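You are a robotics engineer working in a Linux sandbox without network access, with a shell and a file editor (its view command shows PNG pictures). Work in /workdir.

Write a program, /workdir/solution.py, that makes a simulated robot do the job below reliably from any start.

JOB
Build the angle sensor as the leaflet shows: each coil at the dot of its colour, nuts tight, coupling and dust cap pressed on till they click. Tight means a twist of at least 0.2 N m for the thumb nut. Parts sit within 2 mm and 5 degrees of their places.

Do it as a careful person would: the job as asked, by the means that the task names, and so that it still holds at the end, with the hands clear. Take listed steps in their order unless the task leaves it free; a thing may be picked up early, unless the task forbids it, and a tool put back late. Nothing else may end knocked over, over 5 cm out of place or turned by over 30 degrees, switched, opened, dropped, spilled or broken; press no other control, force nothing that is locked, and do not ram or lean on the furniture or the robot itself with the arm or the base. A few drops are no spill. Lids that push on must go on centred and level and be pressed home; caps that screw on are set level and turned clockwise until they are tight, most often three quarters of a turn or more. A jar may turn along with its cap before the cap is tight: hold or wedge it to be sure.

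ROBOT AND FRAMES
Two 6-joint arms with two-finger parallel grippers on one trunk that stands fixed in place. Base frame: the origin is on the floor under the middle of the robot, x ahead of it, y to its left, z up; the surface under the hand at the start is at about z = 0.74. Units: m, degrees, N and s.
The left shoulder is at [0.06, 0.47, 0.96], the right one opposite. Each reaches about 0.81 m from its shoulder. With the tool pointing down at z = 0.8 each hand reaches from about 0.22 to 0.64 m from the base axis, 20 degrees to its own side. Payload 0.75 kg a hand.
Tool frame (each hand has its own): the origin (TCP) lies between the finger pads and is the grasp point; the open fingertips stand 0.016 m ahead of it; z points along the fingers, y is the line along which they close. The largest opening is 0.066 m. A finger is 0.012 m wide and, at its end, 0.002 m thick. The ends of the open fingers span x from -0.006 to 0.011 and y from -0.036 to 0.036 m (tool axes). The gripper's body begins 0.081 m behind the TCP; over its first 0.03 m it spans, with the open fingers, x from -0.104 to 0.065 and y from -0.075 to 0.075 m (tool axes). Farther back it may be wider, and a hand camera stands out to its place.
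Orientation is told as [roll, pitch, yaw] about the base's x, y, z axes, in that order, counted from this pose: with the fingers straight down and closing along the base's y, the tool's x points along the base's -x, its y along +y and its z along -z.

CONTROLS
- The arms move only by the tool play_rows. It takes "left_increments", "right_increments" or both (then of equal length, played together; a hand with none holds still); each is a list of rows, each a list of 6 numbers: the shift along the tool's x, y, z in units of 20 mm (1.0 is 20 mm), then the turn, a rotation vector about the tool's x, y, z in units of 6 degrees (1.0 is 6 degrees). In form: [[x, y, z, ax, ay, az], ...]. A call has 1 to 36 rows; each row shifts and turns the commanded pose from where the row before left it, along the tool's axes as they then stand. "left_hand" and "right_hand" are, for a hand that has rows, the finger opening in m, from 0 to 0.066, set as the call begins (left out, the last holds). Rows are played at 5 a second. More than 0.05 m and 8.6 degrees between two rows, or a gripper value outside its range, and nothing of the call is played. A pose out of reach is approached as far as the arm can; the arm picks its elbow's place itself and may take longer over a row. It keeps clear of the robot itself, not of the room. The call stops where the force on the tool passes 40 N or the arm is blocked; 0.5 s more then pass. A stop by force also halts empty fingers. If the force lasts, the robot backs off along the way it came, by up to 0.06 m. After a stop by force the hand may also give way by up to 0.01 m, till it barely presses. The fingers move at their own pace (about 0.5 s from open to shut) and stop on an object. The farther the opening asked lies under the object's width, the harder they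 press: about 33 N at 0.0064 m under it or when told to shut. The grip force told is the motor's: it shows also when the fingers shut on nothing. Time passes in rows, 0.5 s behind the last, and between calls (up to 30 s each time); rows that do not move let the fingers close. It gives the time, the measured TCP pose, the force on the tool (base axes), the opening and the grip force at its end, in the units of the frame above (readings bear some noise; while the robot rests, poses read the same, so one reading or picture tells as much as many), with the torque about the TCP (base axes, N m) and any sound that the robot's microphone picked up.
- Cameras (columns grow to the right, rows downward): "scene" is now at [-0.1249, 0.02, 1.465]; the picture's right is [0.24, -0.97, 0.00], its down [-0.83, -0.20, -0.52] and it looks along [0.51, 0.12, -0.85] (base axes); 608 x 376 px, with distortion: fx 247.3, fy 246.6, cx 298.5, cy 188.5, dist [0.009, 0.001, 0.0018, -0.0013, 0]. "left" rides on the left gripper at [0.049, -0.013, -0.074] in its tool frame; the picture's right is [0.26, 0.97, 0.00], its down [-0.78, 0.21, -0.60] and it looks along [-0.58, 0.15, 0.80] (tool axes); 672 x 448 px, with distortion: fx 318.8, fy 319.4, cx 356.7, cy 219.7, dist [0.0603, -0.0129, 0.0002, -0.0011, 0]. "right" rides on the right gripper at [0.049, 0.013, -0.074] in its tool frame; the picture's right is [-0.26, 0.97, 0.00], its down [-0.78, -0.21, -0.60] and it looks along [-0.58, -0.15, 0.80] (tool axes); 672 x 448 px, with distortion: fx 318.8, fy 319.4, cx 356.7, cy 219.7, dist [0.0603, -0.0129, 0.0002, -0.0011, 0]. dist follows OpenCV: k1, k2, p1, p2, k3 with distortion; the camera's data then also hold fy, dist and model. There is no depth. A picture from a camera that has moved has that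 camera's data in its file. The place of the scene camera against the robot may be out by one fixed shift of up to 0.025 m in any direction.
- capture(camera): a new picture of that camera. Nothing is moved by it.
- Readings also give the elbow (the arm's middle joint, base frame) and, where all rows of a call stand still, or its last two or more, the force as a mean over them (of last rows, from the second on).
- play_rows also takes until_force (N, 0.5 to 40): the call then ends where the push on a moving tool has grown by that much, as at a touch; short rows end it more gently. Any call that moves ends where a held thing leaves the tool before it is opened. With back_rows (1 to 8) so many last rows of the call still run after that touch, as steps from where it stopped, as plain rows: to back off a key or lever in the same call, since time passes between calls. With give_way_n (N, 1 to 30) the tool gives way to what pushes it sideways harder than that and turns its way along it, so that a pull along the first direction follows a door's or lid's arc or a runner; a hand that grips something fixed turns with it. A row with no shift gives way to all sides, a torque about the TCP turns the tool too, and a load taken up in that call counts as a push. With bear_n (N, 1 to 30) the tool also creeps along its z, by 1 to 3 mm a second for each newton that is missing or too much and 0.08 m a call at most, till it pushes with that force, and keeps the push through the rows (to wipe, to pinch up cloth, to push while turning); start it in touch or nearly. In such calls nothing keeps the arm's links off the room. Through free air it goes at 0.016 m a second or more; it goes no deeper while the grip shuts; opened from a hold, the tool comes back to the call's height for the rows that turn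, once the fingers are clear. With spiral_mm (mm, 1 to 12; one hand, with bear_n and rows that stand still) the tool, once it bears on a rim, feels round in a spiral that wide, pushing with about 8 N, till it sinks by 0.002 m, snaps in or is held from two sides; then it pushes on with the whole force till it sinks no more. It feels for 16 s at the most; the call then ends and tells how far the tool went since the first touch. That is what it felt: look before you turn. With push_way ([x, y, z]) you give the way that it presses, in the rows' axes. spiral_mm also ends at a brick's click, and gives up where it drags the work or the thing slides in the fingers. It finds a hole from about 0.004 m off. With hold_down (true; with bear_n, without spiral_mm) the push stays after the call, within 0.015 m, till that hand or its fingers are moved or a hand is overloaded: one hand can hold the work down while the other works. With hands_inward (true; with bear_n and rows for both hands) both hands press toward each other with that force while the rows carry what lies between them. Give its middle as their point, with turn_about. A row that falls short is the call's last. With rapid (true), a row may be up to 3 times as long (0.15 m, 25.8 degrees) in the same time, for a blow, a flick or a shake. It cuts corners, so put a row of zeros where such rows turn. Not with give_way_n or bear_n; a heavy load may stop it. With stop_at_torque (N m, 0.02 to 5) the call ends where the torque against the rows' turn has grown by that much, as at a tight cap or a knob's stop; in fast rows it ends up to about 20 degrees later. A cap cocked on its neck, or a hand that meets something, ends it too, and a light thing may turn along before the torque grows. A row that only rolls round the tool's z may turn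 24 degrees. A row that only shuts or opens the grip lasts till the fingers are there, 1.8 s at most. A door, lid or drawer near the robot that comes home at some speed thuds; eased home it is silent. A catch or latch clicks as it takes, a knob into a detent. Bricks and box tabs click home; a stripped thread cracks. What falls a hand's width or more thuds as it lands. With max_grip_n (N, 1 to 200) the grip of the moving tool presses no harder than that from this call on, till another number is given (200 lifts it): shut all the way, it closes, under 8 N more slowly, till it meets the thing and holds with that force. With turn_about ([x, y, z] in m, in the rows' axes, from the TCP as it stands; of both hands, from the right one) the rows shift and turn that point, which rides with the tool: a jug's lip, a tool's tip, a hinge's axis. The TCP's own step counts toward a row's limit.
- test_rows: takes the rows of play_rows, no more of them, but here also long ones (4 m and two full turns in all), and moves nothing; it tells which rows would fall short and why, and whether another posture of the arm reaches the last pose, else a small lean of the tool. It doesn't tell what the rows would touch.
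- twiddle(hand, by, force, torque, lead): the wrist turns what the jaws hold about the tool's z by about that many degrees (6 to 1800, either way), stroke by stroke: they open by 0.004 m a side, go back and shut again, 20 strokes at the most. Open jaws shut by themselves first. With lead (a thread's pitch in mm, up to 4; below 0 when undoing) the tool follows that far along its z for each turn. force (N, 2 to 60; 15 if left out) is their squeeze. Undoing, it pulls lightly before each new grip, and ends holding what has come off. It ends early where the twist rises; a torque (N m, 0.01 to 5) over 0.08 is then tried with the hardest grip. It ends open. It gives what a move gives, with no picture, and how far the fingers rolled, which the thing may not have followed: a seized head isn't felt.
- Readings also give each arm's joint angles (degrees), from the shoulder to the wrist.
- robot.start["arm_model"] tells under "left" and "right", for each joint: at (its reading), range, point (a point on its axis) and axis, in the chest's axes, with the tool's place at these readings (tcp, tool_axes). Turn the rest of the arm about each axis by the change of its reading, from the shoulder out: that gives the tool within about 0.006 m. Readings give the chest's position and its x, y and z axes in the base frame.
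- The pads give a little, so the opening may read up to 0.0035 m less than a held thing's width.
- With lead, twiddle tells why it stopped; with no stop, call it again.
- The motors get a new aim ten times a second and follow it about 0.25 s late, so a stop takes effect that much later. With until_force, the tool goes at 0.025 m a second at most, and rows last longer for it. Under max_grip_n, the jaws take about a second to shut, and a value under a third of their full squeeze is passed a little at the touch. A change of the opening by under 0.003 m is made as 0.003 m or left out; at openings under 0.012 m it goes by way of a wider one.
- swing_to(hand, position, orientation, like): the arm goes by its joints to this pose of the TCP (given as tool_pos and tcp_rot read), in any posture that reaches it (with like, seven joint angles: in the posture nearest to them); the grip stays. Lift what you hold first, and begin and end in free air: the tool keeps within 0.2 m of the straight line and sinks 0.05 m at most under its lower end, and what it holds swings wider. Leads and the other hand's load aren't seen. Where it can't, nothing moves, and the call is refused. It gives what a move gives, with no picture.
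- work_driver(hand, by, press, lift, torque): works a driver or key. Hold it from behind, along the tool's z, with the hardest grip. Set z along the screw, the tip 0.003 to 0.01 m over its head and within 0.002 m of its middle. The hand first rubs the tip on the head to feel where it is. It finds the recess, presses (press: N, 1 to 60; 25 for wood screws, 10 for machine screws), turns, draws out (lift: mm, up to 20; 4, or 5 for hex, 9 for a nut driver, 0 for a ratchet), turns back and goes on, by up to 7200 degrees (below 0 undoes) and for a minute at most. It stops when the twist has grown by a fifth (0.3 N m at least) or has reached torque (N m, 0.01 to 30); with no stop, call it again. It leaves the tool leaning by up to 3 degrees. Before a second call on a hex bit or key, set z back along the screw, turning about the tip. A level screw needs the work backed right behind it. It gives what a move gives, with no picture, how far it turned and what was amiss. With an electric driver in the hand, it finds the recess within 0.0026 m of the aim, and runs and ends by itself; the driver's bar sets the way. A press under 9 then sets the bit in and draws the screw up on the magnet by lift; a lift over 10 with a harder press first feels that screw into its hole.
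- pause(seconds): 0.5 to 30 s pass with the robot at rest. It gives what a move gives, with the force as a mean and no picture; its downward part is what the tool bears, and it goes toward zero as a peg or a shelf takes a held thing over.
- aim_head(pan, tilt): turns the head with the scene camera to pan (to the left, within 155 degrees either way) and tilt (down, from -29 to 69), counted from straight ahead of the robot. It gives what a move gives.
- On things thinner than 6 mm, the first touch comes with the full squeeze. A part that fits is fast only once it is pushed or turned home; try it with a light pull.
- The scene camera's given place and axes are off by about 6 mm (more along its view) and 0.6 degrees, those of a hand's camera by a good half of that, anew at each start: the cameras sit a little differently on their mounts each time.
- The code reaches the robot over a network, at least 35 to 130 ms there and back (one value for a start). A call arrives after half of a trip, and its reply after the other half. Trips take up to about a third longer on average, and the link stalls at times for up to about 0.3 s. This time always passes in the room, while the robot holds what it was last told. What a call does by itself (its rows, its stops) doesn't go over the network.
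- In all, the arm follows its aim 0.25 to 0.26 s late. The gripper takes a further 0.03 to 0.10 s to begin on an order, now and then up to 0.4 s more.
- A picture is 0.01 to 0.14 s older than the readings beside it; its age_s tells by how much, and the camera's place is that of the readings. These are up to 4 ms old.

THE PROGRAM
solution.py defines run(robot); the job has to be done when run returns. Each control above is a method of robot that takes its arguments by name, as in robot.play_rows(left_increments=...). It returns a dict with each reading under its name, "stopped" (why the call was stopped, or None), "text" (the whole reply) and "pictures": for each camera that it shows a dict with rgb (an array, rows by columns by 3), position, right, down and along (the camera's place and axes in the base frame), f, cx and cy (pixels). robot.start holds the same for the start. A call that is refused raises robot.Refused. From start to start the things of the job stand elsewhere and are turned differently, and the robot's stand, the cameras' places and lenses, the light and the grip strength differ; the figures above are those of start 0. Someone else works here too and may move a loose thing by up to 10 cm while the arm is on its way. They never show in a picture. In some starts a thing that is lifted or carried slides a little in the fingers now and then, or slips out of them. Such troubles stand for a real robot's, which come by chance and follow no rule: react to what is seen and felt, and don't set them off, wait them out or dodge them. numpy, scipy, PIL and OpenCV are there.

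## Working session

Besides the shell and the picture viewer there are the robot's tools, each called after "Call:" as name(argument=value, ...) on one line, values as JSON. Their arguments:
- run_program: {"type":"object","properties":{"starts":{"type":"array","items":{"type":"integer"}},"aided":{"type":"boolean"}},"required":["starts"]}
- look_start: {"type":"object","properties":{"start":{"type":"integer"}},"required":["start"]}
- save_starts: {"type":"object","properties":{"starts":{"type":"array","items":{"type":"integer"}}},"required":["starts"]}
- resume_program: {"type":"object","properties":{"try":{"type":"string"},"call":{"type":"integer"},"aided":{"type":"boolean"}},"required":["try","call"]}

Start 0 reads:
clock: 0.0
left_tool_pos: [0.2639, 0.1199, 1.0713]
left_tcp_rot: [1.2, 0.7, -0.3]
left_ft_force: [0.3, -0.2, 0.9]
left_wrist_torque: [-0.02, 0.03, 0.05]
left_width: 0.066
left_gripper_force: 0.1
left_joint angles: [59.8, 10.0, 0.0, 75.0, 0.0, 96.3, 59.5]
left_elbow: [0.116, 0.374, 1.245]
right_tool_pos: [0.3276, -0.1298, 0.9986]
right_tcp_rot: [-1.1, 0.9, 0.4]
right_ft_force: [0.0, -0.5, -0.2]
right_wrist_torque: [-0.04, 0.01, 0.02]
right_width: 0.066
right_gripper_force: 0.1
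right_joint angles: [51.8, 16.0, 0.0, 80.5, 0.0, 85.0, 51.4]
right_elbow: [0.1461, -0.3599, 1.2321]
chest position: [0.0, 0.0001, 0.9601]
chest axes: [[1.0, -0.0002, 0.0], [0.0002, 1.0, 0.0], [0.0, 0.0, 1.0]]
head pan, tilt: [13.7, 58.5]
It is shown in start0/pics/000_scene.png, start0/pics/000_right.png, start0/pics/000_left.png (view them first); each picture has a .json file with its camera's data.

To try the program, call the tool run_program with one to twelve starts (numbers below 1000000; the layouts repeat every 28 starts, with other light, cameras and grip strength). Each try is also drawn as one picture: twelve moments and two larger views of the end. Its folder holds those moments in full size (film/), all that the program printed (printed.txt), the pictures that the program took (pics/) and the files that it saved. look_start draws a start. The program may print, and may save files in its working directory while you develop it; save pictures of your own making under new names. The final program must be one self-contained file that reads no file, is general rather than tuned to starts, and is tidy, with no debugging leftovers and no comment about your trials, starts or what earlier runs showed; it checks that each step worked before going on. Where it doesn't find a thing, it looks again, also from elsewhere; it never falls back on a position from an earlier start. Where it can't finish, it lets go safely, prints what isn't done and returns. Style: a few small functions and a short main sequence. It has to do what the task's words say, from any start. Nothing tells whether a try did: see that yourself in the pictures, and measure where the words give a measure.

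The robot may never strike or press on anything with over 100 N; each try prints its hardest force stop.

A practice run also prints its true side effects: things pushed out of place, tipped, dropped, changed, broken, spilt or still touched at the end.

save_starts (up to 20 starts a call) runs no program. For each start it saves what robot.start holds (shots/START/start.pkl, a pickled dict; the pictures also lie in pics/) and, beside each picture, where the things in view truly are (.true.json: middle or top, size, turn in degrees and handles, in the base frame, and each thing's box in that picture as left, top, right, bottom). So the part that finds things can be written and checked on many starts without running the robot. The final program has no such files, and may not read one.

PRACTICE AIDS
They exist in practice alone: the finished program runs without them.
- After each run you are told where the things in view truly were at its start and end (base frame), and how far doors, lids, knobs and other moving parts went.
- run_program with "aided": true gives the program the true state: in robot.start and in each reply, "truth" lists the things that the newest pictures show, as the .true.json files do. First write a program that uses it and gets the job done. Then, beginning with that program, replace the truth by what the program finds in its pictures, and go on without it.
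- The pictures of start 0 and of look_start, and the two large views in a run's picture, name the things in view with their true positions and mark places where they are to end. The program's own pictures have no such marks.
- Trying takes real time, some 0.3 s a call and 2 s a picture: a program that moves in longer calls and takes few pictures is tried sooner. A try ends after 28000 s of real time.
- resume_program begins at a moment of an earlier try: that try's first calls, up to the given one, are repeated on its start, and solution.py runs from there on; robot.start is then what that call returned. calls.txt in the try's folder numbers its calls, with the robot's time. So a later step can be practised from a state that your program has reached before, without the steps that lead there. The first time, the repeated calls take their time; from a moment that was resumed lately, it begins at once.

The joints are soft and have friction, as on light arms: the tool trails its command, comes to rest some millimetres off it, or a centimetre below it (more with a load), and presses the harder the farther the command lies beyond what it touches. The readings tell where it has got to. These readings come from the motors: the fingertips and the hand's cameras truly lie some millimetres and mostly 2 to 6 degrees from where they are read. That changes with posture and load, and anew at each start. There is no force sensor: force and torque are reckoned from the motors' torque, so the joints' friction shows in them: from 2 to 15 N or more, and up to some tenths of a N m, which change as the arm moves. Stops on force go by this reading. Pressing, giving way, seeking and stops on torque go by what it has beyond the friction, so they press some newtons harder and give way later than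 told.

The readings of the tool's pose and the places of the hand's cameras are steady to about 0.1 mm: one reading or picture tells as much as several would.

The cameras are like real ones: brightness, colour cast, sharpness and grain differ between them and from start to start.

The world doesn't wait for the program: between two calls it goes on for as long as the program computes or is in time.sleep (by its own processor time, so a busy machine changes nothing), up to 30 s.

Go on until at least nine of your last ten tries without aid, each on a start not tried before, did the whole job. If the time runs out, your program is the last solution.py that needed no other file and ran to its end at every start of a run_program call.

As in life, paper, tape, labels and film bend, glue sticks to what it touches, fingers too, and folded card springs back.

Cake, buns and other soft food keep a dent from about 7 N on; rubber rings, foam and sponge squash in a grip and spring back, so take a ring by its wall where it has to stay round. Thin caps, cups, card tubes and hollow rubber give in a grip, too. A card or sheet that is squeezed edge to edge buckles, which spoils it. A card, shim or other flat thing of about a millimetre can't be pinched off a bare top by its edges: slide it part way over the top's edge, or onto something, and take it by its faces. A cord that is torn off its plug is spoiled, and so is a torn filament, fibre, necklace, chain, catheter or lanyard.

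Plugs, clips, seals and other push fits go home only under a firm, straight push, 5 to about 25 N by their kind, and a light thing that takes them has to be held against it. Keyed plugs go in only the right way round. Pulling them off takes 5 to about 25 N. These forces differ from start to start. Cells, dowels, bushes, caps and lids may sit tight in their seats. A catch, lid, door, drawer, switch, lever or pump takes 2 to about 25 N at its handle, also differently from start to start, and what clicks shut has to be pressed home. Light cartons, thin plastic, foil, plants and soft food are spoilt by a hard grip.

```bash
cd /workdir; ls -laR . | head -50; cat start0/pics/*.json | head -150; nproc; free -g
```

```text
.:
total 16
drwxr-xr-x  4 agent agent 4096 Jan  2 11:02 .
drwxr-xr-x 22 root  root  4096 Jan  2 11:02 ..
drwxr-xr-x  2 agent agent 4096 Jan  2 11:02 pics
drwxr-xr-x  3 agent agent 4096 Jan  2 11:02 start0

./pics:
total 8
drwxr-xr-x 2 agent agent 4096 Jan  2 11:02 .
drwxr-xr-x 4 agent agent 4096 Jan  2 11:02 ..

./start0:
total 12
drwxr-xr-x 3 agent agent 4096 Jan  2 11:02 .
drwxr-xr-x 4 agent agent 4096 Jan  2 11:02 ..
drwxr-xr-x 2 agent agent 4096 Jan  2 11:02 pics

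./start0/pics:
total 1208
drwxr-xr-x 2 agent agent   4096 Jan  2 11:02 .
drwxr-xr-x 3 agent agent   4096 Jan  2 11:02 ..
-rw-r--r-- 1 agent agent    276 Jan  1  1970 000_left.json
-rw-r--r-- 1 agent agent 452633 Jan  1  1970 000_left.png
-rw-r--r-- 1 agent agent    279 Jan  1  1970 000_right.json
-rw-r--r-- 1 agent agent 409023 Jan  1  1970 000_right.png
-rw-r--r-- 1 agent agent    271 Jan  1  1970 000_scene.json
-rw-r--r-- 1 agent agent 349309 Jan  1  1970 000_scene.png
{"position": [0.2164, 0.1056, 1.1447], "right": [-0.2513, 0.9677, 0.0215], "down": [0.7837, 0.1905, 0.5912], "along": [0.568, 0.1654, -0.8063], "f": 318.8, "cx": 356.7, "cy": 219.7, "fy": 319.4, "dist": [0.0603, -0.0129, 0.0002, -0.0011, 0], "model": "radial", "age_s": 0.039}{"position": [0.2806, -0.1159, 1.0735], "right": [0.2494, 0.9681, -0.0243], "down": [0.7864, -0.1879, 0.5883], "along": [0.565, -0.1659, -0.8082], "f": 318.8, "cx": 356.7, "cy": 219.7, "fy": 319.4, "dist": [0.0603, -0.0129, 0.0002, -0.0011, 0], "model": "radial", "age_s": 0.027}{"position": [-0.1249, 0.02, 1.465], "right": [0.236, -0.9718, 0.0], "down": [-0.8286, -0.2012, -0.5225], "along": [0.5077, 0.1233, -0.8526], "f": 247.3, "cx": 298.5, "cy": 188.5, "fy": 246.6, "dist": [0.009, 0.001, 0.0018, -0.0013, 0], "model": "radial", "age_s": 0.054}2
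               total        used        free      shared  buff/cache   available
Mem:               3           0           3           0           0           3
Swap:              0           0           0
```

View /workdir/start0/pics/000_scene.png

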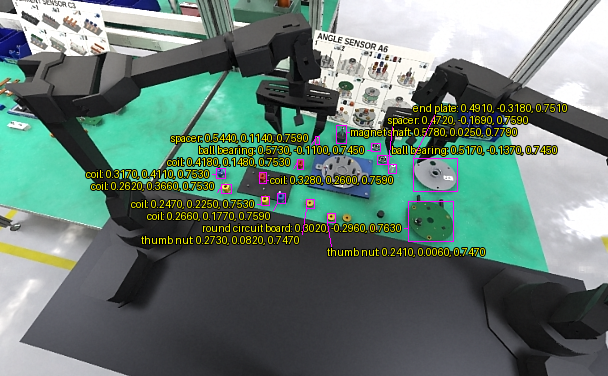

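View /workdir/start0/pics/000_right.png

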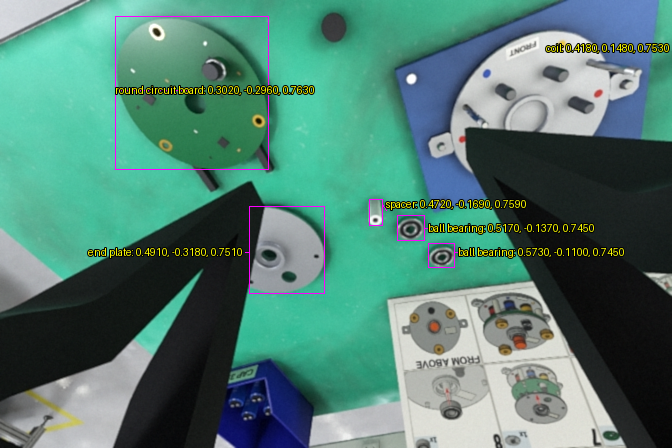

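View /workdir/start0/pics/000_left.png

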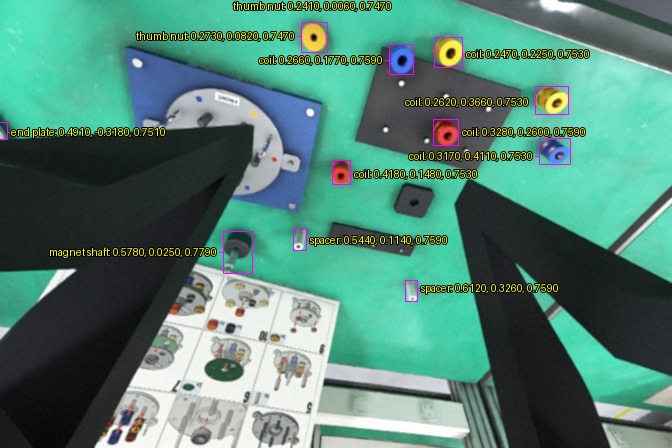

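Call:
save_starts(starts=[0,1,2,3,4,5,6,7,8,9,10,11,12,13])

```text
shots/0: start.pkl, pics/000_scene.true.json, pics/000_right.true.json, pics/000_left.true.json
shots/1: start.pkl, pics/000_scene.true.json, pics/000_right.true.json, pics/000_left.true.json
shots/2: start.pkl, pics/000_scene.true.json, pics/000_right.true.json, pics/000_left.true.json
shots/3: start.pkl, pics/000_scene.true.json, pics/000_right.true.json, pics/000_left.true.json
shots/4: start.pkl, pics/000_scene.true.json, pics/000_right.true.json, pics/000_left.true.json
shots/5: start.pkl, pics/000_scene.true.json, pics/000_right.true.json, pics/000_left.true.json
shots/6: start.pkl, pics/000_scene.true.json, pics/000_right.true.json, pics/000_left.true.json
shots/7: start.pkl, pics/000_scene.true.json, pics/000_right.true.json, pics/000_left.true.json
shots/8: start.pkl, pics/000_scene.true.json, pics/000_right.true.json, pics/000_left.true.json
shots/9: start.pkl, pics/000_scene.true.json, pics/000_right.true.json, pics/000_left.true.json
shots/10: start.pkl, pics/000_scene.true.json, pics/000_right.true.json, pics/000_left.true.json
shots/11: start.pkl, pics/000_scene.true.json, pics/000_right.true.json, pics/000_left.true.json
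shots/12: start.pkl, pics/000_scene.true.json, pics/000_right.true.json, pics/000_left.true.json
shots/13: start.pkl, pics/000_scene.true.json, pics/000_right.true.json, pics/000_left.true.json
```

Call:
look_start(start=1)

```text
clock: 0.0
left_tool_pos: [0.3749, 0.3197, 1.0008]
left_tcp_rot: [0.6, 1.0, -0.1]
left_ft_force: [0.1, 0.4, -0.6]
left_wrist_torque: [-0.01, 0.01, 0.02]
left_width: 0.066
left_gripper_force: 0.1
left_joint angles: [25.5, -0.1, 0.0, 101.5, -0.1, 79.8, 25.4]
left_elbow: [0.113, 0.445, 1.2601]
right_tool_pos: [0.3359, -0.1047, 1.0067]
right_tcp_rot: [-1.1, 0.8, 0.3]
right_ft_force: [-0.1, -0.2, -0.7]
right_wrist_torque: [0.0, -0.05, 0.03]
right_width: 0.066
right_gripper_force: 0.0
right_joint angles: [52.9, 21.0, 0.0, 71.4, 0.0, 89.0, 52.6]
right_elbow: [0.1579, -0.34, 1.2189]
chest position: [-0.0001, 0.0, 0.9599]
chest axes: [[1.0, 0.0, 0.0], [0.0, 1.0, 0.0], [0.0, 0.0, 1.0]]
head pan, tilt: [8.2, 49.2]
pictures: runs/002_start1/pics/000_scene.png, runs/002_start1/pics/000_right.png, runs/002_start1/pics/000_left.png
```

```bash
cd /workdir; ls -R shots/0 runs; cat shots/0/pics/000_scene.true.json; python3 -c "
import pickle
d=pickle.load(open('shots/0/start.pkl','rb'))
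for k,v in d.items():
    if k=='pictures':
        for c,p in v.items(): print(c,{a:(b if a!='rgb' else b.shape) for a,b in p.items()})
    else: print(k,':',v)
"; python3 -V; pip list 2>/dev/null
```

```text
runs:
002_start1

runs/002_start1:
pics

runs/002_start1/pics:
000_left.json
000_left.png
000_right.json
000_right.png
000_scene.json
000_scene.png

shots/0:
pics
start.pkl

shots/0/pics:
000_left.json
000_left.png
000_left.true.json
000_right.json
000_right.png
000_right.true.json
000_scene.json
000_scene.png
000_scene.true.json
{"time_s": 0.0, "things": [{"name": "coil", "centre": [0.328, 0.26, 0.759], "size": [0.024, 0.024, 0.026], "yaw": 67.0, "tilt": 0, "foot_top_z": [0.746, 0.772], "box": [259, 172, 266, 183]}, {"name": "coil", "centre": [0.262, 0.366, 0.753], "size": [0.024, 0.024, 0.026], "yaw": -124.0, "tilt": 0, "foot_top_z": [0.74, 0.766], "box": [221, 184, 231, 193]}, {"name": "coil", "centre": [0.266, 0.177, 0.759], "size": [0.024, 0.024, 0.026], "yaw": -90.0, "tilt": 0, "foot_top_z": [0.746, 0.772], "box": [277, 193, 285, 203]}, {"name": "coil", "centre": [0.418, 0.148, 0.753], "size": [0.024, 0.024, 0.026], "yaw": 80.0, "tilt": 0, "foot_top_z": [0.74, 0.766], "box": [297, 159, 303, 169]}, {"name": "coil", "centre": [0.247, 0.225, 0.753], "size": [0.024, 0.024, 0.026], "yaw": 107.0, "tilt": 0, "foot_top_z": [0.74, 0.766], "box": [261, 196, 269, 205]}, {"name": "coil", "centre": [0.317, 0.411, 0.753], "size": [0.024, 0.024, 0.026], "yaw": -1.0, "tilt": 0, "foot_top_z": [0.74, 0.766], "box": [216, 168, 225, 178]}, {"name": "ball bearing", "centre": [0.517, -0.137, 0.745], "size": [0.032, 0.032, 0.01], "yaw": -89.0, "tilt": 0, "foot_top_z": [0.74, 0.75], "box": [377, 155, 387, 164]}, {"name": "ball bearing", "centre": [0.573, -0.11, 0.745], "size": [0.032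, 0.032, 0.01], "yaw": 113.0, "tilt": 0, "foot_top_z": [0.74, 0.75], "box": [371, 143, 380, 151]}, {"name": "magnet shaft", "centre": [0.578, 0.025, 0.779], "size": [0.038, 0.038, 0.079], "yaw": -77.0, "tilt": 0, "foot_top_z": [0.74, 0.819], "box": [336, 125, 346, 143]}, {"name": "spacer", "centre": [0.544, 0.114, 0.759], "size": [0.014, 0.014, 0.038], "yaw": -112.0, "tilt": 0, "foot_top_z": [0.74, 0.778], "box": [315, 136, 319, 144]}, {"name": "spacer", "centre": [0.472, -0.169, 0.759], "size": [0.014, 0.014, 0.038], "yaw": 136.0, "tilt": 0, "foot_top_z": [0.74, 0.778], "box": [388, 164, 396, 173]}, {"name": "spacer", "centre": [0.612, 0.326, 0.759], "size": [0.014, 0.014, 0.038], "yaw": 155.0, "tilt": 0, "foot_top_z": [0.74, 0.778]}, {"name": "round circuit board", "centre": [0.302, -0.296, 0.763], "size": [0.136, 0.136, 0.026], "yaw": -155.0, "tilt": 0, "foot_top_z": [0.75, 0.776], "box": [408, 201, 453, 241]}, {"name": "end plate", "centre": [0.491, -0.318, 0.751], "size": [0.14, 0.14, 0.022], "yaw": 96.0, "tilt": 0, "foot_top_z": [0.74, 0.762], "box": [413, 158, 457, 191]}, {"name": "thumb nut", "centre": [0.273, 0.082, 0.747], "size": [0.026, 0.026, 0.014], "yaw": -62.0, "tilt": 0, "foot_top_z": [0.74, 0.754], "box": [306, 199, 314, 208]}, {"name": "thumb nut", "centre": [0.241, 0.006, 0.747], "size": [0.026, 0.026, 0.014], "yaw": -85.0, "tilt": 0, "foot_top_z": [0.74, 0.754], "box": [327, 213, 335, 222]}]}stopped : None
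text : clock: 0.0
left_tool_pos: [0.2639, 0.1199, 1.0713]
left_tcp_rot: [1.2, 0.7, -0.3]
left_ft_force: [0.3, -0.2, 0.9]
left_wrist_torque: [-0.02, 0.03, 0.05]
left_width: 0.066
left_gripper_force: 0.1
left_joint angles: [59.8, 10.0, 0.0, 75.0, 0.0, 96.3, 59.5]
left_elbow: [0.116, 0.374, 1.245]
right_tool_pos: [0.3276, -0.1298, 0.9986]
right_tcp_rot: [-1.1, 0.9, 0.4]
right_ft_force: [0.0, -0.5, -0.2]
right_wrist_torque: [-0.04, 0.01, 0.02]
right_width: 0.066
right_gripper_force: 0.1
right_joint angles: [51.8, 16.0, 0.0, 80.5, 0.0, 85.0, 51.4]
right_elbow: [0.1461, -0.3599, 1.2321]
chest position: [0.0, 0.0001, 0.9601]
chest axes: [[1.0, -0.0002, 0.0], [0.0002, 1.0, 0.0], [0.0, 0.0, 1.0]]
head pan, tilt: [13.7, 58.5]
clock : 0.0
left_tool_pos : [0.2639, 0.1199, 1.0713]
left_tcp_rot : [1.2, 0.7, -0.3]
left_ft_force : [0.3, -0.2, 0.9]
left_wrist_torque : [-0.02, 0.03, 0.05]
left_width : 0.066
left_gripper_force : 0.1
left_joint angles : [59.8, 10.0, 0.0, 75.0, 0.0, 96.3, 59.5]
left_elbow : [0.116, 0.374, 1.245]
right_tool_pos : [0.3276, -0.1298, 0.9986]
right_tcp_rot : [-1.1, 0.9, 0.4]
right_ft_force : [0.0, -0.5, -0.2]
right_wrist_torque : [-0.04, 0.01, 0.02]
right_width : 0.066
right_gripper_force : 0.1
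right_joint angles : [51.8, 16.0, 0.0, 80.5, 0.0, 85.0, 51.4]
right_elbow : [0.1461, -0.3599, 1.2321]
chest position : [0.0, 0.0001, 0.9601]
chest axes : [[1.0, -0.0002, 0.0], [0.0002, 1.0, 0.0], [0.0, 0.0, 1.0]]
head pan, tilt : [13.7, 58.5]
scene {'position': array([-0.1249,  0.02  ,  1.465 ]), 'right': array([ 0.236 , -0.9718,  0.    ]), 'down': array([-0.8286, -0.2012, -0.5225]), 'along': array([ 0.5077,  0.1233, -0.8526]), 'f': 247.3, 'cx': 298.5, 'cy': 188.5, 'fy': 246.6, 'dist': array([ 0.009 ,  0.001 ,  0.0018, -0.0013,  0.    ]), 'model': 'radial', 'age_s': 0.054, 'rgb': (376, 608, 3)}
right {'position': array([ 0.2806, -0.1159,  1.0735]), 'right': array([ 0.2494,  0.9681, -0.0243]), 'down': array([ 0.7864, -0.1879,  0.5883]), 'along': array([ 0.565 , -0.1659, -0.8082]), 'f': 318.8, 'cx': 356.7, 'cy': 219.7, 'fy': 319.4, 'dist': array([ 0.0603, -0.0129,  0.0002, -0.0011,  0.    ]), 'model': 'radial', 'age_s': 0.027, 'rgb': (448, 672, 3)}
left {'position': array([0.2164, 0.1056, 1.1447]), 'right': array([-0.2513,  0.9677,  0.0215]), 'down': array([0.7837, 0.1905, 0.5912]), 'along': array([ 0.568 ,  0.1654, -0.8063]), 'f': 318.8, 'cx': 356.7, 'cy': 219.7, 'fy': 319.4, 'dist': array([ 0.0603, -0.0129,  0.0002, -0.0011,  0.    ]), 'model': 'radial', 'age_s': 0.039, 'rgb': (448, 672, 3)}
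arm_model : {'left': {'at': [59.8, 10.04, 0.0, 75.0, 0.01, 96.31, 59.5], 'range': [[-175.0, 175.0], [-104.0, 70.0], [0.0, 0.0], [2.0, 178.0], [-175.0, 175.0], [-105.0, 126.0], [-175.0, 175.0]], 'point': [[0.06, 0.47, -0.048], [0.06, 0.47, 0.0], [0.06, 0.47, 0.0], [0.1158, 0.3741, 0.285], [0.216, 0.2019, 0.3023], [0.2661, 0.1158, 0.311], [0.2649, 0.1179, 0.2062]], 'axis': [[0.0, 0.0, -1.0], [0.8643, 0.503, 0.0], [0.0, 0.0, 0.0], [0.8643, 0.503, 0.0], [-0.5011, 0.8611, -0.0864], [0.8643, 0.503, -0.0002], [0.0121, -0.0203, 0.9997]], 'slides': [False, False, False, False, False, False, False], 'tcp': [0.2638, 0.1199, 0.1113], 'tool_axes': [[-0.9999, 0.0045, 0.0114], [0.0047, 0.9998, 0.0202], [-0.0113, 0.0203, -0.9997]]}, 'right': {'at': [51.81, 15.98, 0.0, 80.47, 0.05, 85.01, 51.38], 'range': [[-175.0, 175.0], [-104.0, 70.0], [0.0, 0.0], [2.0, 178.0], [-175.0, 175.0], [-105.0, 126.0], [-175.0, 175.0]], 'point': [[0.06, -0.47, -0.0481], [0.06, -0.47, 0.0], [0.06, -0.47, 0.0], [0.1465, -0.3601, 0.272], [0.2693, -0.2039, 0.2496], [0.3308, -0.1258, 0.2383], [0.3291, -0.1278, 0.1336]], 'axis': [[0.0, 0.0, 1.0], [-0.7859, 0.6183, 0.0], [0.0, 0.0, 0.0], [-0.7859, 0.6183, 0.0], [0.6144, 0.781, -0.1122], [-0.7859, 0.6184, 0.0008], [-0.0163, -0.0195, -0.9997]], 'slides': [False, False, False, False, False, False, False], 'tcp': [0.3276, -0.1297, 0.0387], 'tool_axes': [[-0.9999, -0.0065, 0.0157], [-0.0068, 0.9998, -0.0194], [-0.0155, -0.0195, -0.9997]]}}
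Python 3.13.15
```

View /workdir/runs/002_start1/pics/000_scene.png

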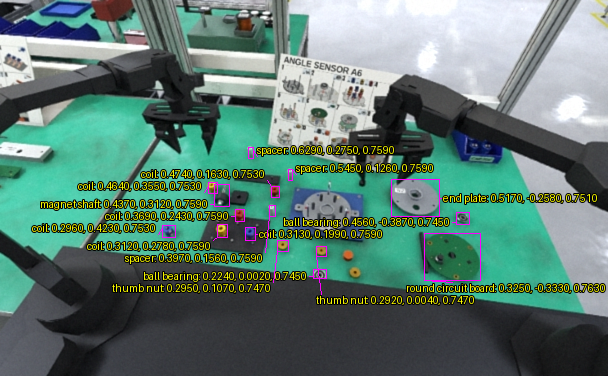

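```bash
cd /workdir; python3 -c "
import json,glob
for s in [0,1,2,3]:
    seen={}
    for c in ['scene','left','right']:
        d=json.load(open(f'shots/{s}/pics/000_{c}.true.json'))
        for t in d['things']:
            seen[(t['name'],tuple(t['centre']))]=t
        print([k for k in d.keys()])
    print('---',s)
    for k,t in sorted(seen.items()): print({a:b for a,b in t.items() if a!='box'})
"; python3 -c "
import numpy, scipy, cv2, PIL; print(numpy.__version__, scipy.__version__, cv2.__version__, PIL.__version__)
import importlib
for m in ['torch','sklearn','matplotlib','mujoco','skimage','numba']:
    try: importlib.import_module(m); print(m,'ok')
    except Exception as e: print(m,'no')
"; which gcc g++ cc
```

```text
['time_s', 'things']
['time_s', 'things']
['time_s', 'things']
--- 0
{'name': 'ball bearing', 'centre': [0.517, -0.137, 0.745], 'size': [0.032, 0.032, 0.01], 'yaw': -89.0, 'tilt': 0, 'foot_top_z': [0.74, 0.75]}
{'name': 'ball bearing', 'centre': [0.573, -0.11, 0.745], 'size': [0.032, 0.032, 0.01], 'yaw': 113.0, 'tilt': 0, 'foot_top_z': [0.74, 0.75]}
{'name': 'coil', 'centre': [0.247, 0.225, 0.753], 'size': [0.024, 0.024, 0.026], 'yaw': 107.0, 'tilt': 0, 'foot_top_z': [0.74, 0.766]}
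{'name': 'coil', 'centre': [0.262, 0.366, 0.753], 'size': [0.024, 0.024, 0.026], 'yaw': -124.0, 'tilt': 0, 'foot_top_z': [0.74, 0.766]}
{'name': 'coil', 'centre': [0.266, 0.177, 0.759], 'size': [0.024, 0.024, 0.026], 'yaw': -90.0, 'tilt': 0, 'foot_top_z': [0.746, 0.772]}
{'name': 'coil', 'centre': [0.317, 0.411, 0.753], 'size': [0.024, 0.024, 0.026], 'yaw': -1.0, 'tilt': 0, 'foot_top_z': [0.74, 0.766]}
{'name': 'coil', 'centre': [0.328, 0.26, 0.759], 'size': [0.024, 0.024, 0.026], 'yaw': 67.0, 'tilt': 0, 'foot_top_z': [0.746, 0.772]}
{'name': 'coil', 'centre': [0.418, 0.148, 0.753], 'size': [0.024, 0.024, 0.026], 'yaw': 80.0, 'tilt': 0, 'foot_top_z': [0.74, 0.766]}
{'name': 'end plate', 'centre': [0.491, -0.318, 0.751], 'size': [0.14, 0.14, 0.022], 'yaw': 96.0, 'tilt': 0, 'foot_top_z': [0.74, 0.762]}
{'name': 'magnet shaft', 'centre': [0.578, 0.025, 0.779], 'size': [0.038, 0.038, 0.079], 'yaw': -77.0, 'tilt': 0, 'foot_top_z': [0.74, 0.819]}
{'name': 'round circuit board', 'centre': [0.302, -0.296, 0.763], 'size': [0.136, 0.136, 0.026], 'yaw': -155.0, 'tilt': 0, 'foot_top_z': [0.75, 0.776]}
{'name': 'spacer', 'centre': [0.472, -0.169, 0.759], 'size': [0.014, 0.014, 0.038], 'yaw': 136.0, 'tilt': 0, 'foot_top_z': [0.74, 0.778]}
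{'name': 'spacer', 'centre': [0.544, 0.114, 0.759], 'size': [0.014, 0.014, 0.038], 'yaw': -112.0, 'tilt': 0, 'foot_top_z': [0.74, 0.778]}
{'name': 'spacer', 'centre': [0.612, 0.326, 0.759], 'size': [0.014, 0.014, 0.038], 'yaw': 155.0, 'tilt': 0, 'foot_top_z': [0.74, 0.778]}
{'name': 'thumb nut', 'centre': [0.241, 0.006, 0.747], 'size': [0.026, 0.026, 0.014], 'yaw': -85.0, 'tilt': 0, 'foot_top_z': [0.74, 0.754]}
{'name': 'thumb nut', 'centre': [0.273, 0.082, 0.747], 'size': [0.026, 0.026, 0.014], 'yaw': -62.0, 'tilt': 0, 'foot_top_z': [0.74, 0.754]}
['time_s', 'things']
['time_s', 'things']
['time_s', 'things']
--- 1
{'name': 'ball bearing', 'centre': [0.224, 0.002, 0.745], 'size': [0.032, 0.032, 0.01], 'yaw': 36.0, 'tilt': 0, 'foot_top_z': [0.74, 0.75]}
{'name': 'ball bearing', 'centre': [0.456, -0.387, 0.745], 'size': [0.032, 0.032, 0.01], 'yaw': 57.0, 'tilt': 0, 'foot_top_z': [0.74, 0.75]}
{'name': 'coil', 'centre': [0.296, 0.423, 0.753], 'size': [0.024, 0.024, 0.026], 'yaw': 149.0, 'tilt': 0, 'foot_top_z': [0.74, 0.766]}
{'name': 'coil', 'centre': [0.312, 0.278, 0.759], 'size': [0.024, 0.024, 0.026], 'yaw': 95.0, 'tilt': 0, 'foot_top_z': [0.746, 0.772]}
{'name': 'coil', 'centre': [0.313, 0.199, 0.759], 'size': [0.024, 0.024, 0.026], 'yaw': -102.0, 'tilt': 0, 'foot_top_z': [0.746, 0.772]}
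{'name': 'coil', 'centre': [0.369, 0.243, 0.759], 'size': [0.024, 0.024, 0.026], 'yaw': -94.0, 'tilt': 0, 'foot_top_z': [0.746, 0.772]}
{'name': 'coil', 'centre': [0.464, 0.355, 0.753], 'size': [0.024, 0.024, 0.026], 'yaw': 166.0, 'tilt': 0, 'foot_top_z': [0.74, 0.766]}
{'name': 'coil', 'centre': [0.474, 0.163, 0.753], 'size': [0.024, 0.024, 0.026], 'yaw': 158.0, 'tilt': 0, 'foot_top_z': [0.74, 0.766]}
{'name': 'end plate', 'centre': [0.517, -0.258, 0.751], 'size': [0.14, 0.14, 0.022], 'yaw': -91.0, 'tilt': 0, 'foot_top_z': [0.74, 0.762]}
{'name': 'magnet shaft', 'centre': [0.437, 0.312, 0.759], 'size': [0.038, 0.038, 0.079], 'yaw': 94.0, 'tilt': 90, 'foot_top_z': [0.732, 0.785]}
{'name': 'round circuit board', 'centre': [0.325, -0.333, 0.763], 'size': [0.136, 0.136, 0.026], 'yaw': -150.0, 'tilt': 0, 'foot_top_z': [0.75, 0.776]}
{'name': 'spacer', 'centre': [0.397, 0.156, 0.759], 'size': [0.014, 0.014, 0.038], 'yaw': 80.0, 'tilt': 0, 'foot_top_z': [0.74, 0.778]}
{'name': 'spacer', 'centre': [0.545, 0.126, 0.759], 'size': [0.014, 0.014, 0.038], 'yaw': 67.0, 'tilt': 0, 'foot_top_z': [0.74, 0.778]}
{'name': 'spacer', 'centre': [0.629, 0.275, 0.759], 'size': [0.014, 0.014, 0.038], 'yaw': 45.0, 'tilt': 0, 'foot_top_z': [0.74, 0.778]}
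{'name': 'thumb nut', 'centre': [0.292, 0.004, 0.747], 'size': [0.026, 0.026, 0.014], 'yaw': -148.0, 'tilt': 0, 'foot_top_z': [0.74, 0.754]}
{'name': 'thumb nut', 'centre': [0.295, 0.107, 0.747], 'size': [0.026, 0.026, 0.014], 'yaw': -100.0, 'tilt': 0, 'foot_top_z': [0.74, 0.754]}
['time_s', 'things']
['time_s', 'things']
['time_s', 'things']
--- 2
{'name': 'ball bearing', 'centre': [0.6, -0.013, 0.745], 'size': [0.032, 0.032, 0.01], 'yaw': 75.0, 'tilt': 0, 'foot_top_z': [0.74, 0.75]}
{'name': 'ball bearing', 'centre': [0.604, 0.064, 0.745], 'size': [0.032, 0.032, 0.01], 'yaw': 75.0, 'tilt': 0, 'foot_top_z': [0.74, 0.75]}
{'name': 'coil', 'centre': [0.314, 0.31, 0.759], 'size': [0.024, 0.024, 0.026], 'yaw': 28.0, 'tilt': 0, 'foot_top_z': [0.746, 0.772]}
{'name': 'coil', 'centre': [0.34, 0.238, 0.759], 'size': [0.024, 0.024, 0.026], 'yaw': -90.0, 'tilt': 0, 'foot_top_z': [0.746, 0.772]}
{'name': 'coil', 'centre': [0.377, 0.244, 0.759], 'size': [0.024, 0.024, 0.026], 'yaw': -71.0, 'tilt': 0, 'foot_top_z': [0.746, 0.772]}
{'name': 'coil', 'centre': [0.45, 0.333, 0.752], 'size': [0.024, 0.024, 0.026], 'yaw': -90.0, 'tilt': 90, 'foot_top_z': [0.737, 0.766]}
{'name': 'coil', 'centre': [0.493, 0.399, 0.753], 'size': [0.024, 0.024, 0.026], 'yaw': -61.0, 'tilt': 0, 'foot_top_z': [0.74, 0.766]}
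{'name': 'coil', 'centre': [0.496, 0.448, 0.753], 'size': [0.024, 0.024, 0.026], 'yaw': -54.0, 'tilt': 0, 'foot_top_z': [0.74, 0.766]}
{'name': 'end plate', 'centre': [0.55, -0.262, 0.751], 'size': [0.14, 0.14, 0.022], 'yaw': -169.0, 'tilt': 0, 'foot_top_z': [0.74, 0.762]}
{'name': 'magnet shaft', 'centre': [0.722, 0.37, 0.779], 'size': [0.038, 0.038, 0.079], 'yaw': 130.0, 'tilt': 0, 'foot_top_z': [0.74, 0.819]}
{'name': 'round circuit board', 'centre': [0.332, -0.315, 0.76], 'size': [0.136, 0.136, 0.026], 'yaw': 32.0, 'tilt': 6, 'foot_top_z': [0.737, 0.784]}
{'name': 'spacer', 'centre': [0.518, -0.095, 0.759], 'size': [0.014, 0.014, 0.038], 'yaw': -29.0, 'tilt': 0, 'foot_top_z': [0.74, 0.778]}
{'name': 'spacer', 'centre': [0.58, -0.128, 0.759], 'size': [0.014, 0.014, 0.038], 'yaw': 119.0, 'tilt': 0, 'foot_top_z': [0.74, 0.778]}
{'name': 'spacer', 'centre': [0.58, 0.374, 0.759], 'size': [0.014, 0.014, 0.038], 'yaw': -53.0, 'tilt': 0, 'foot_top_z': [0.74, 0.778]}
{'name': 'thumb nut', 'centre': [0.34, 0.028, 0.747], 'size': [0.026, 0.026, 0.014], 'yaw': 175.0, 'tilt': 0, 'foot_top_z': [0.74, 0.754]}
{'name': 'thumb nut', 'centre': [0.344, 0.107, 0.747], 'size': [0.026, 0.026, 0.014], 'yaw': -111.0, 'tilt': 0, 'foot_top_z': [0.74, 0.754]}
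['time_s', 'things']
['time_s', 'things']
['time_s', 'things']
--- 3
{'name': 'ball bearing', 'centre': [0.327, 0.274, 0.745], 'size': [0.032, 0.032, 0.01], 'yaw': -40.0, 'tilt': 0, 'foot_top_z': [0.74, 0.75]}
{'name': 'ball bearing', 'centre': [0.635, 0.092, 0.745], 'size': [0.032, 0.032, 0.01], 'yaw': 56.0, 'tilt': 0, 'foot_top_z': [0.74, 0.75]}
{'name': 'coil', 'centre': [0.342, 0.191, 0.753], 'size': [0.024, 0.024, 0.026], 'yaw': -123.0, 'tilt': 0, 'foot_top_z': [0.74, 0.766]}
{'name': 'coil', 'centre': [0.399, 0.372, 0.753], 'size': [0.024, 0.024, 0.026], 'yaw': 20.0, 'tilt': 0, 'foot_top_z': [0.74, 0.766]}
{'name': 'coil', 'centre': [0.426, 0.204, 0.759], 'size': [0.024, 0.024, 0.026], 'yaw': -89.0, 'tilt': 0, 'foot_top_z': [0.746, 0.772]}
{'name': 'coil', 'centre': [0.439, 0.258, 0.759], 'size': [0.024, 0.024, 0.026], 'yaw': -79.0, 'tilt': 0, 'foot_top_z': [0.746, 0.772]}
{'name': 'coil', 'centre': [0.466, 0.144, 0.756], 'size': [0.024, 0.024, 0.026], 'yaw': -130.0, 'tilt': 18, 'foot_top_z': [0.738, 0.773]}
{'name': 'coil', 'centre': [0.568, 0.317, 0.753], 'size': [0.024, 0.024, 0.026], 'yaw': -5.0, 'tilt': 0, 'foot_top_z': [0.74, 0.766]}
{'name': 'end plate', 'centre': [0.687, -0.304, 0.751], 'size': [0.14, 0.14, 0.022], 'yaw': -38.0, 'tilt': 0, 'foot_top_z': [0.74, 0.762]}
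{'name': 'magnet shaft', 'centre': [0.554, 0.159, 0.779], 'size': [0.038, 0.038, 0.079], 'yaw': -173.0, 'tilt': 0, 'foot_top_z': [0.74, 0.819]}
{'name': 'round circuit board', 'centre': [0.45, -0.41, 0.753], 'size': [0.136, 0.136, 0.026], 'yaw': -71.0, 'tilt': 0, 'foot_top_z': [0.74, 0.766]}
{'name': 'spacer', 'centre': [0.401, 0.429, 0.759], 'size': [0.014, 0.014, 0.038], 'yaw': -8.0, 'tilt': 0, 'foot_top_z': [0.74, 0.778]}
{'name': 'spacer', 'centre': [0.532, 0.356, 0.759], 'size': [0.014, 0.014, 0.038], 'yaw': -28.0, 'tilt': 0, 'foot_top_z': [0.74, 0.778]}
{'name': 'spacer', 'centre': [0.662, 0.291, 0.759], 'size': [0.014, 0.014, 0.038], 'yaw': 77.0, 'tilt': 0, 'foot_top_z': [0.74, 0.778]}
{'name': 'thumb nut', 'centre': [0.369, 0.074, 0.747], 'size': [0.026, 0.026, 0.014], 'yaw': 43.0, 'tilt': 0, 'foot_top_z': [0.74, 0.754]}
{'name': 'thumb nut', 'centre': [0.381, -0.101, 0.747], 'size': [0.026, 0.026, 0.014], 'yaw': -39.0, 'tilt': 0, 'foot_top_z': [0.74, 0.754]}
2.3.5 1.16.1 4.12.0 12.3.0
torch no
sklearn no
matplotlib no
mujoco ok
skimage no
numba nowhich: no gcc in (/usr/local/sbin:/usr/local/bin:/usr/sbin:/usr/bin:/sbin:/bin)
which: no g++ in (/usr/local/sbin:/usr/local/bin:/usr/sbin:/usr/bin:/sbin:/bin)
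which: no cc in (/usr/local/sbin:/usr/local/bin:/usr/sbin:/usr/bin:/sbin:/bin)
```

```bash
cd /workdir; mkdir -p v; python3 -c "
import cv2,numpy as np
ims=[cv2.imread(f'shots/{s}/pics/000_scene.png') for s in range(2,8)]
print([i.shape for i in ims])
ims=[cv2.resize(i,(912,564),interpolation=cv2.INTER_CUBIC) for i in ims]
cv2.imwrite('v/a.png',np.vstack([np.hstack(ims[i:i+2]) for i in (0,2,4)]))
"
```

```text
[(376, 608, 3), (376, 608, 3), (376, 608, 3), (376, 608, 3), (376, 608, 3), (376, 608, 3)]
```

View /workdir/v/a.png

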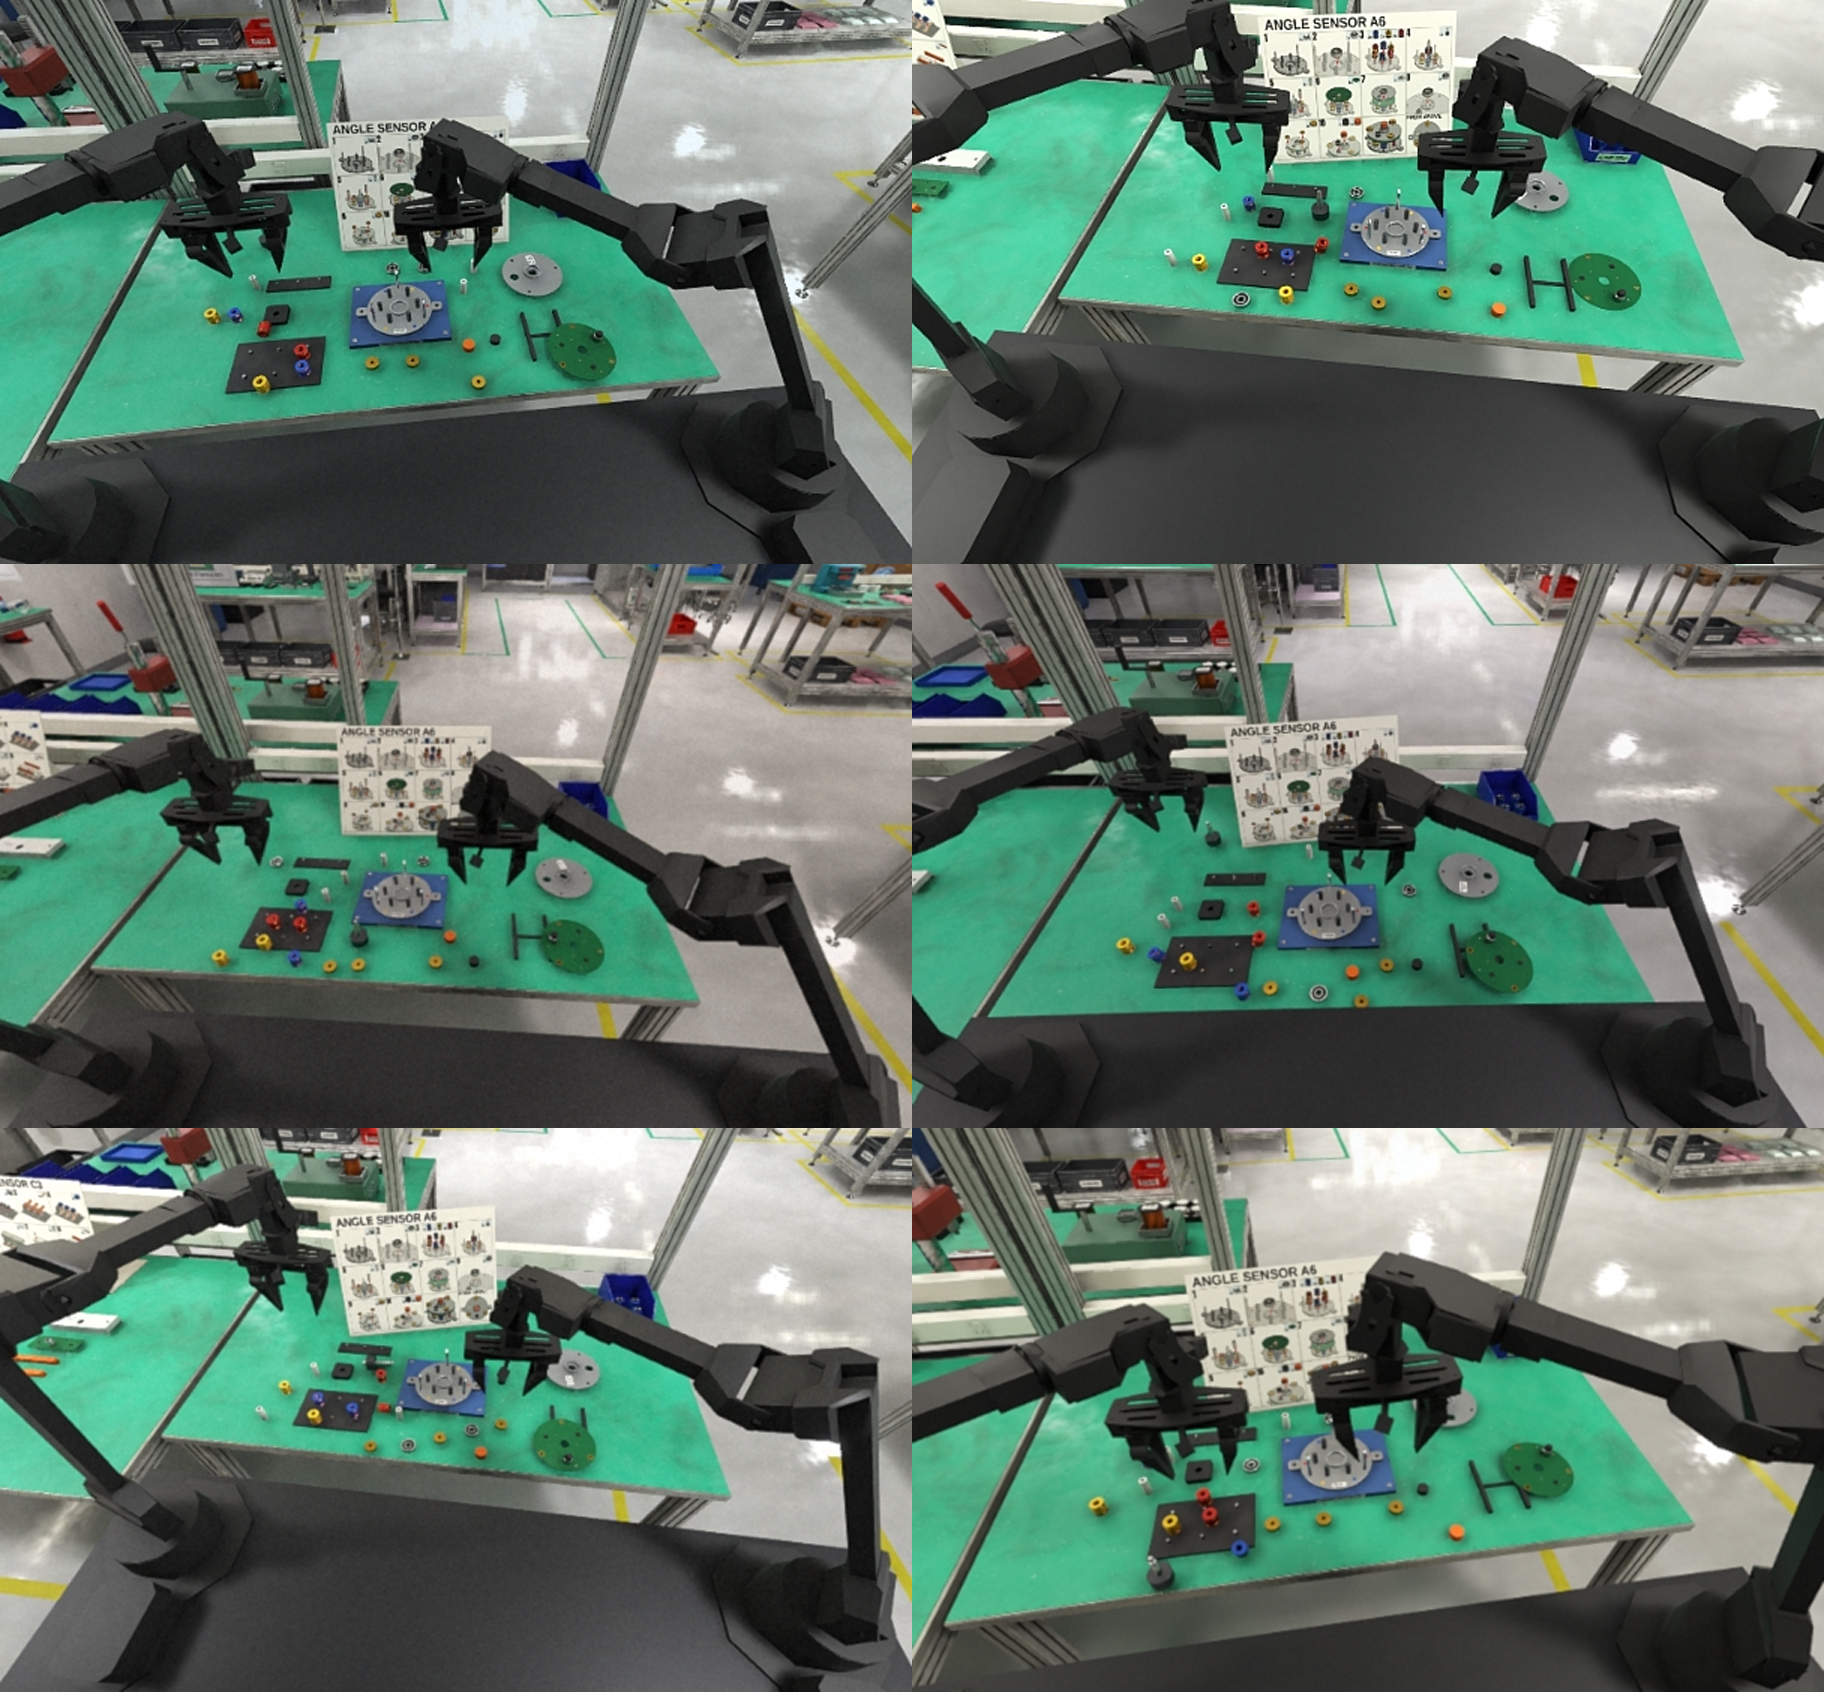

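Call:
save_starts(starts=[14,15,16,17,18,19,20,21,22,23,24,25,26,27,28,29])

```text
shots/14: start.pkl, pics/000_scene.true.json, pics/000_right.true.json, pics/000_left.true.json
shots/15: start.pkl, pics/000_scene.true.json, pics/000_right.true.json, pics/000_left.true.json
shots/16: start.pkl, pics/000_scene.true.json, pics/000_right.true.json, pics/000_left.true.json
shots/17: start.pkl, pics/000_scene.true.json, pics/000_right.true.json, pics/000_left.true.json
shots/18: start.pkl, pics/000_scene.true.json, pics/000_right.true.json, pics/000_left.true.json
shots/19: start.pkl, pics/000_scene.true.json, pics/000_right.true.json, pics/000_left.true.json
shots/20: start.pkl, pics/000_scene.true.json, pics/000_right.true.json, pics/000_left.true.json
shots/21: start.pkl, pics/000_scene.true.json, pics/000_right.true.json, pics/000_left.true.json
shots/22: start.pkl, pics/000_scene.true.json, pics/000_right.true.json, pics/000_left.true.json
shots/23: start.pkl, pics/000_scene.true.json, pics/000_right.true.json, pics/000_left.true.json
shots/24: start.pkl, pics/000_scene.true.json, pics/000_right.true.json, pics/000_left.true.json
shots/25: start.pkl, pics/000_scene.true.json, pics/000_right.true.json, pics/000_left.true.json
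shots/26: start.pkl, pics/000_scene.true.json, pics/000_right.true.json, pics/000_left.true.json
shots/27: start.pkl, pics/000_scene.true.json, pics/000_right.true.json, pics/000_left.true.json
shots/28: start.pkl, pics/000_scene.true.json, pics/000_right.true.json, pics/000_left.true.json
shots/29: start.pkl, pics/000_scene.true.json, pics/000_right.true.json, pics/000_left.true.json
```

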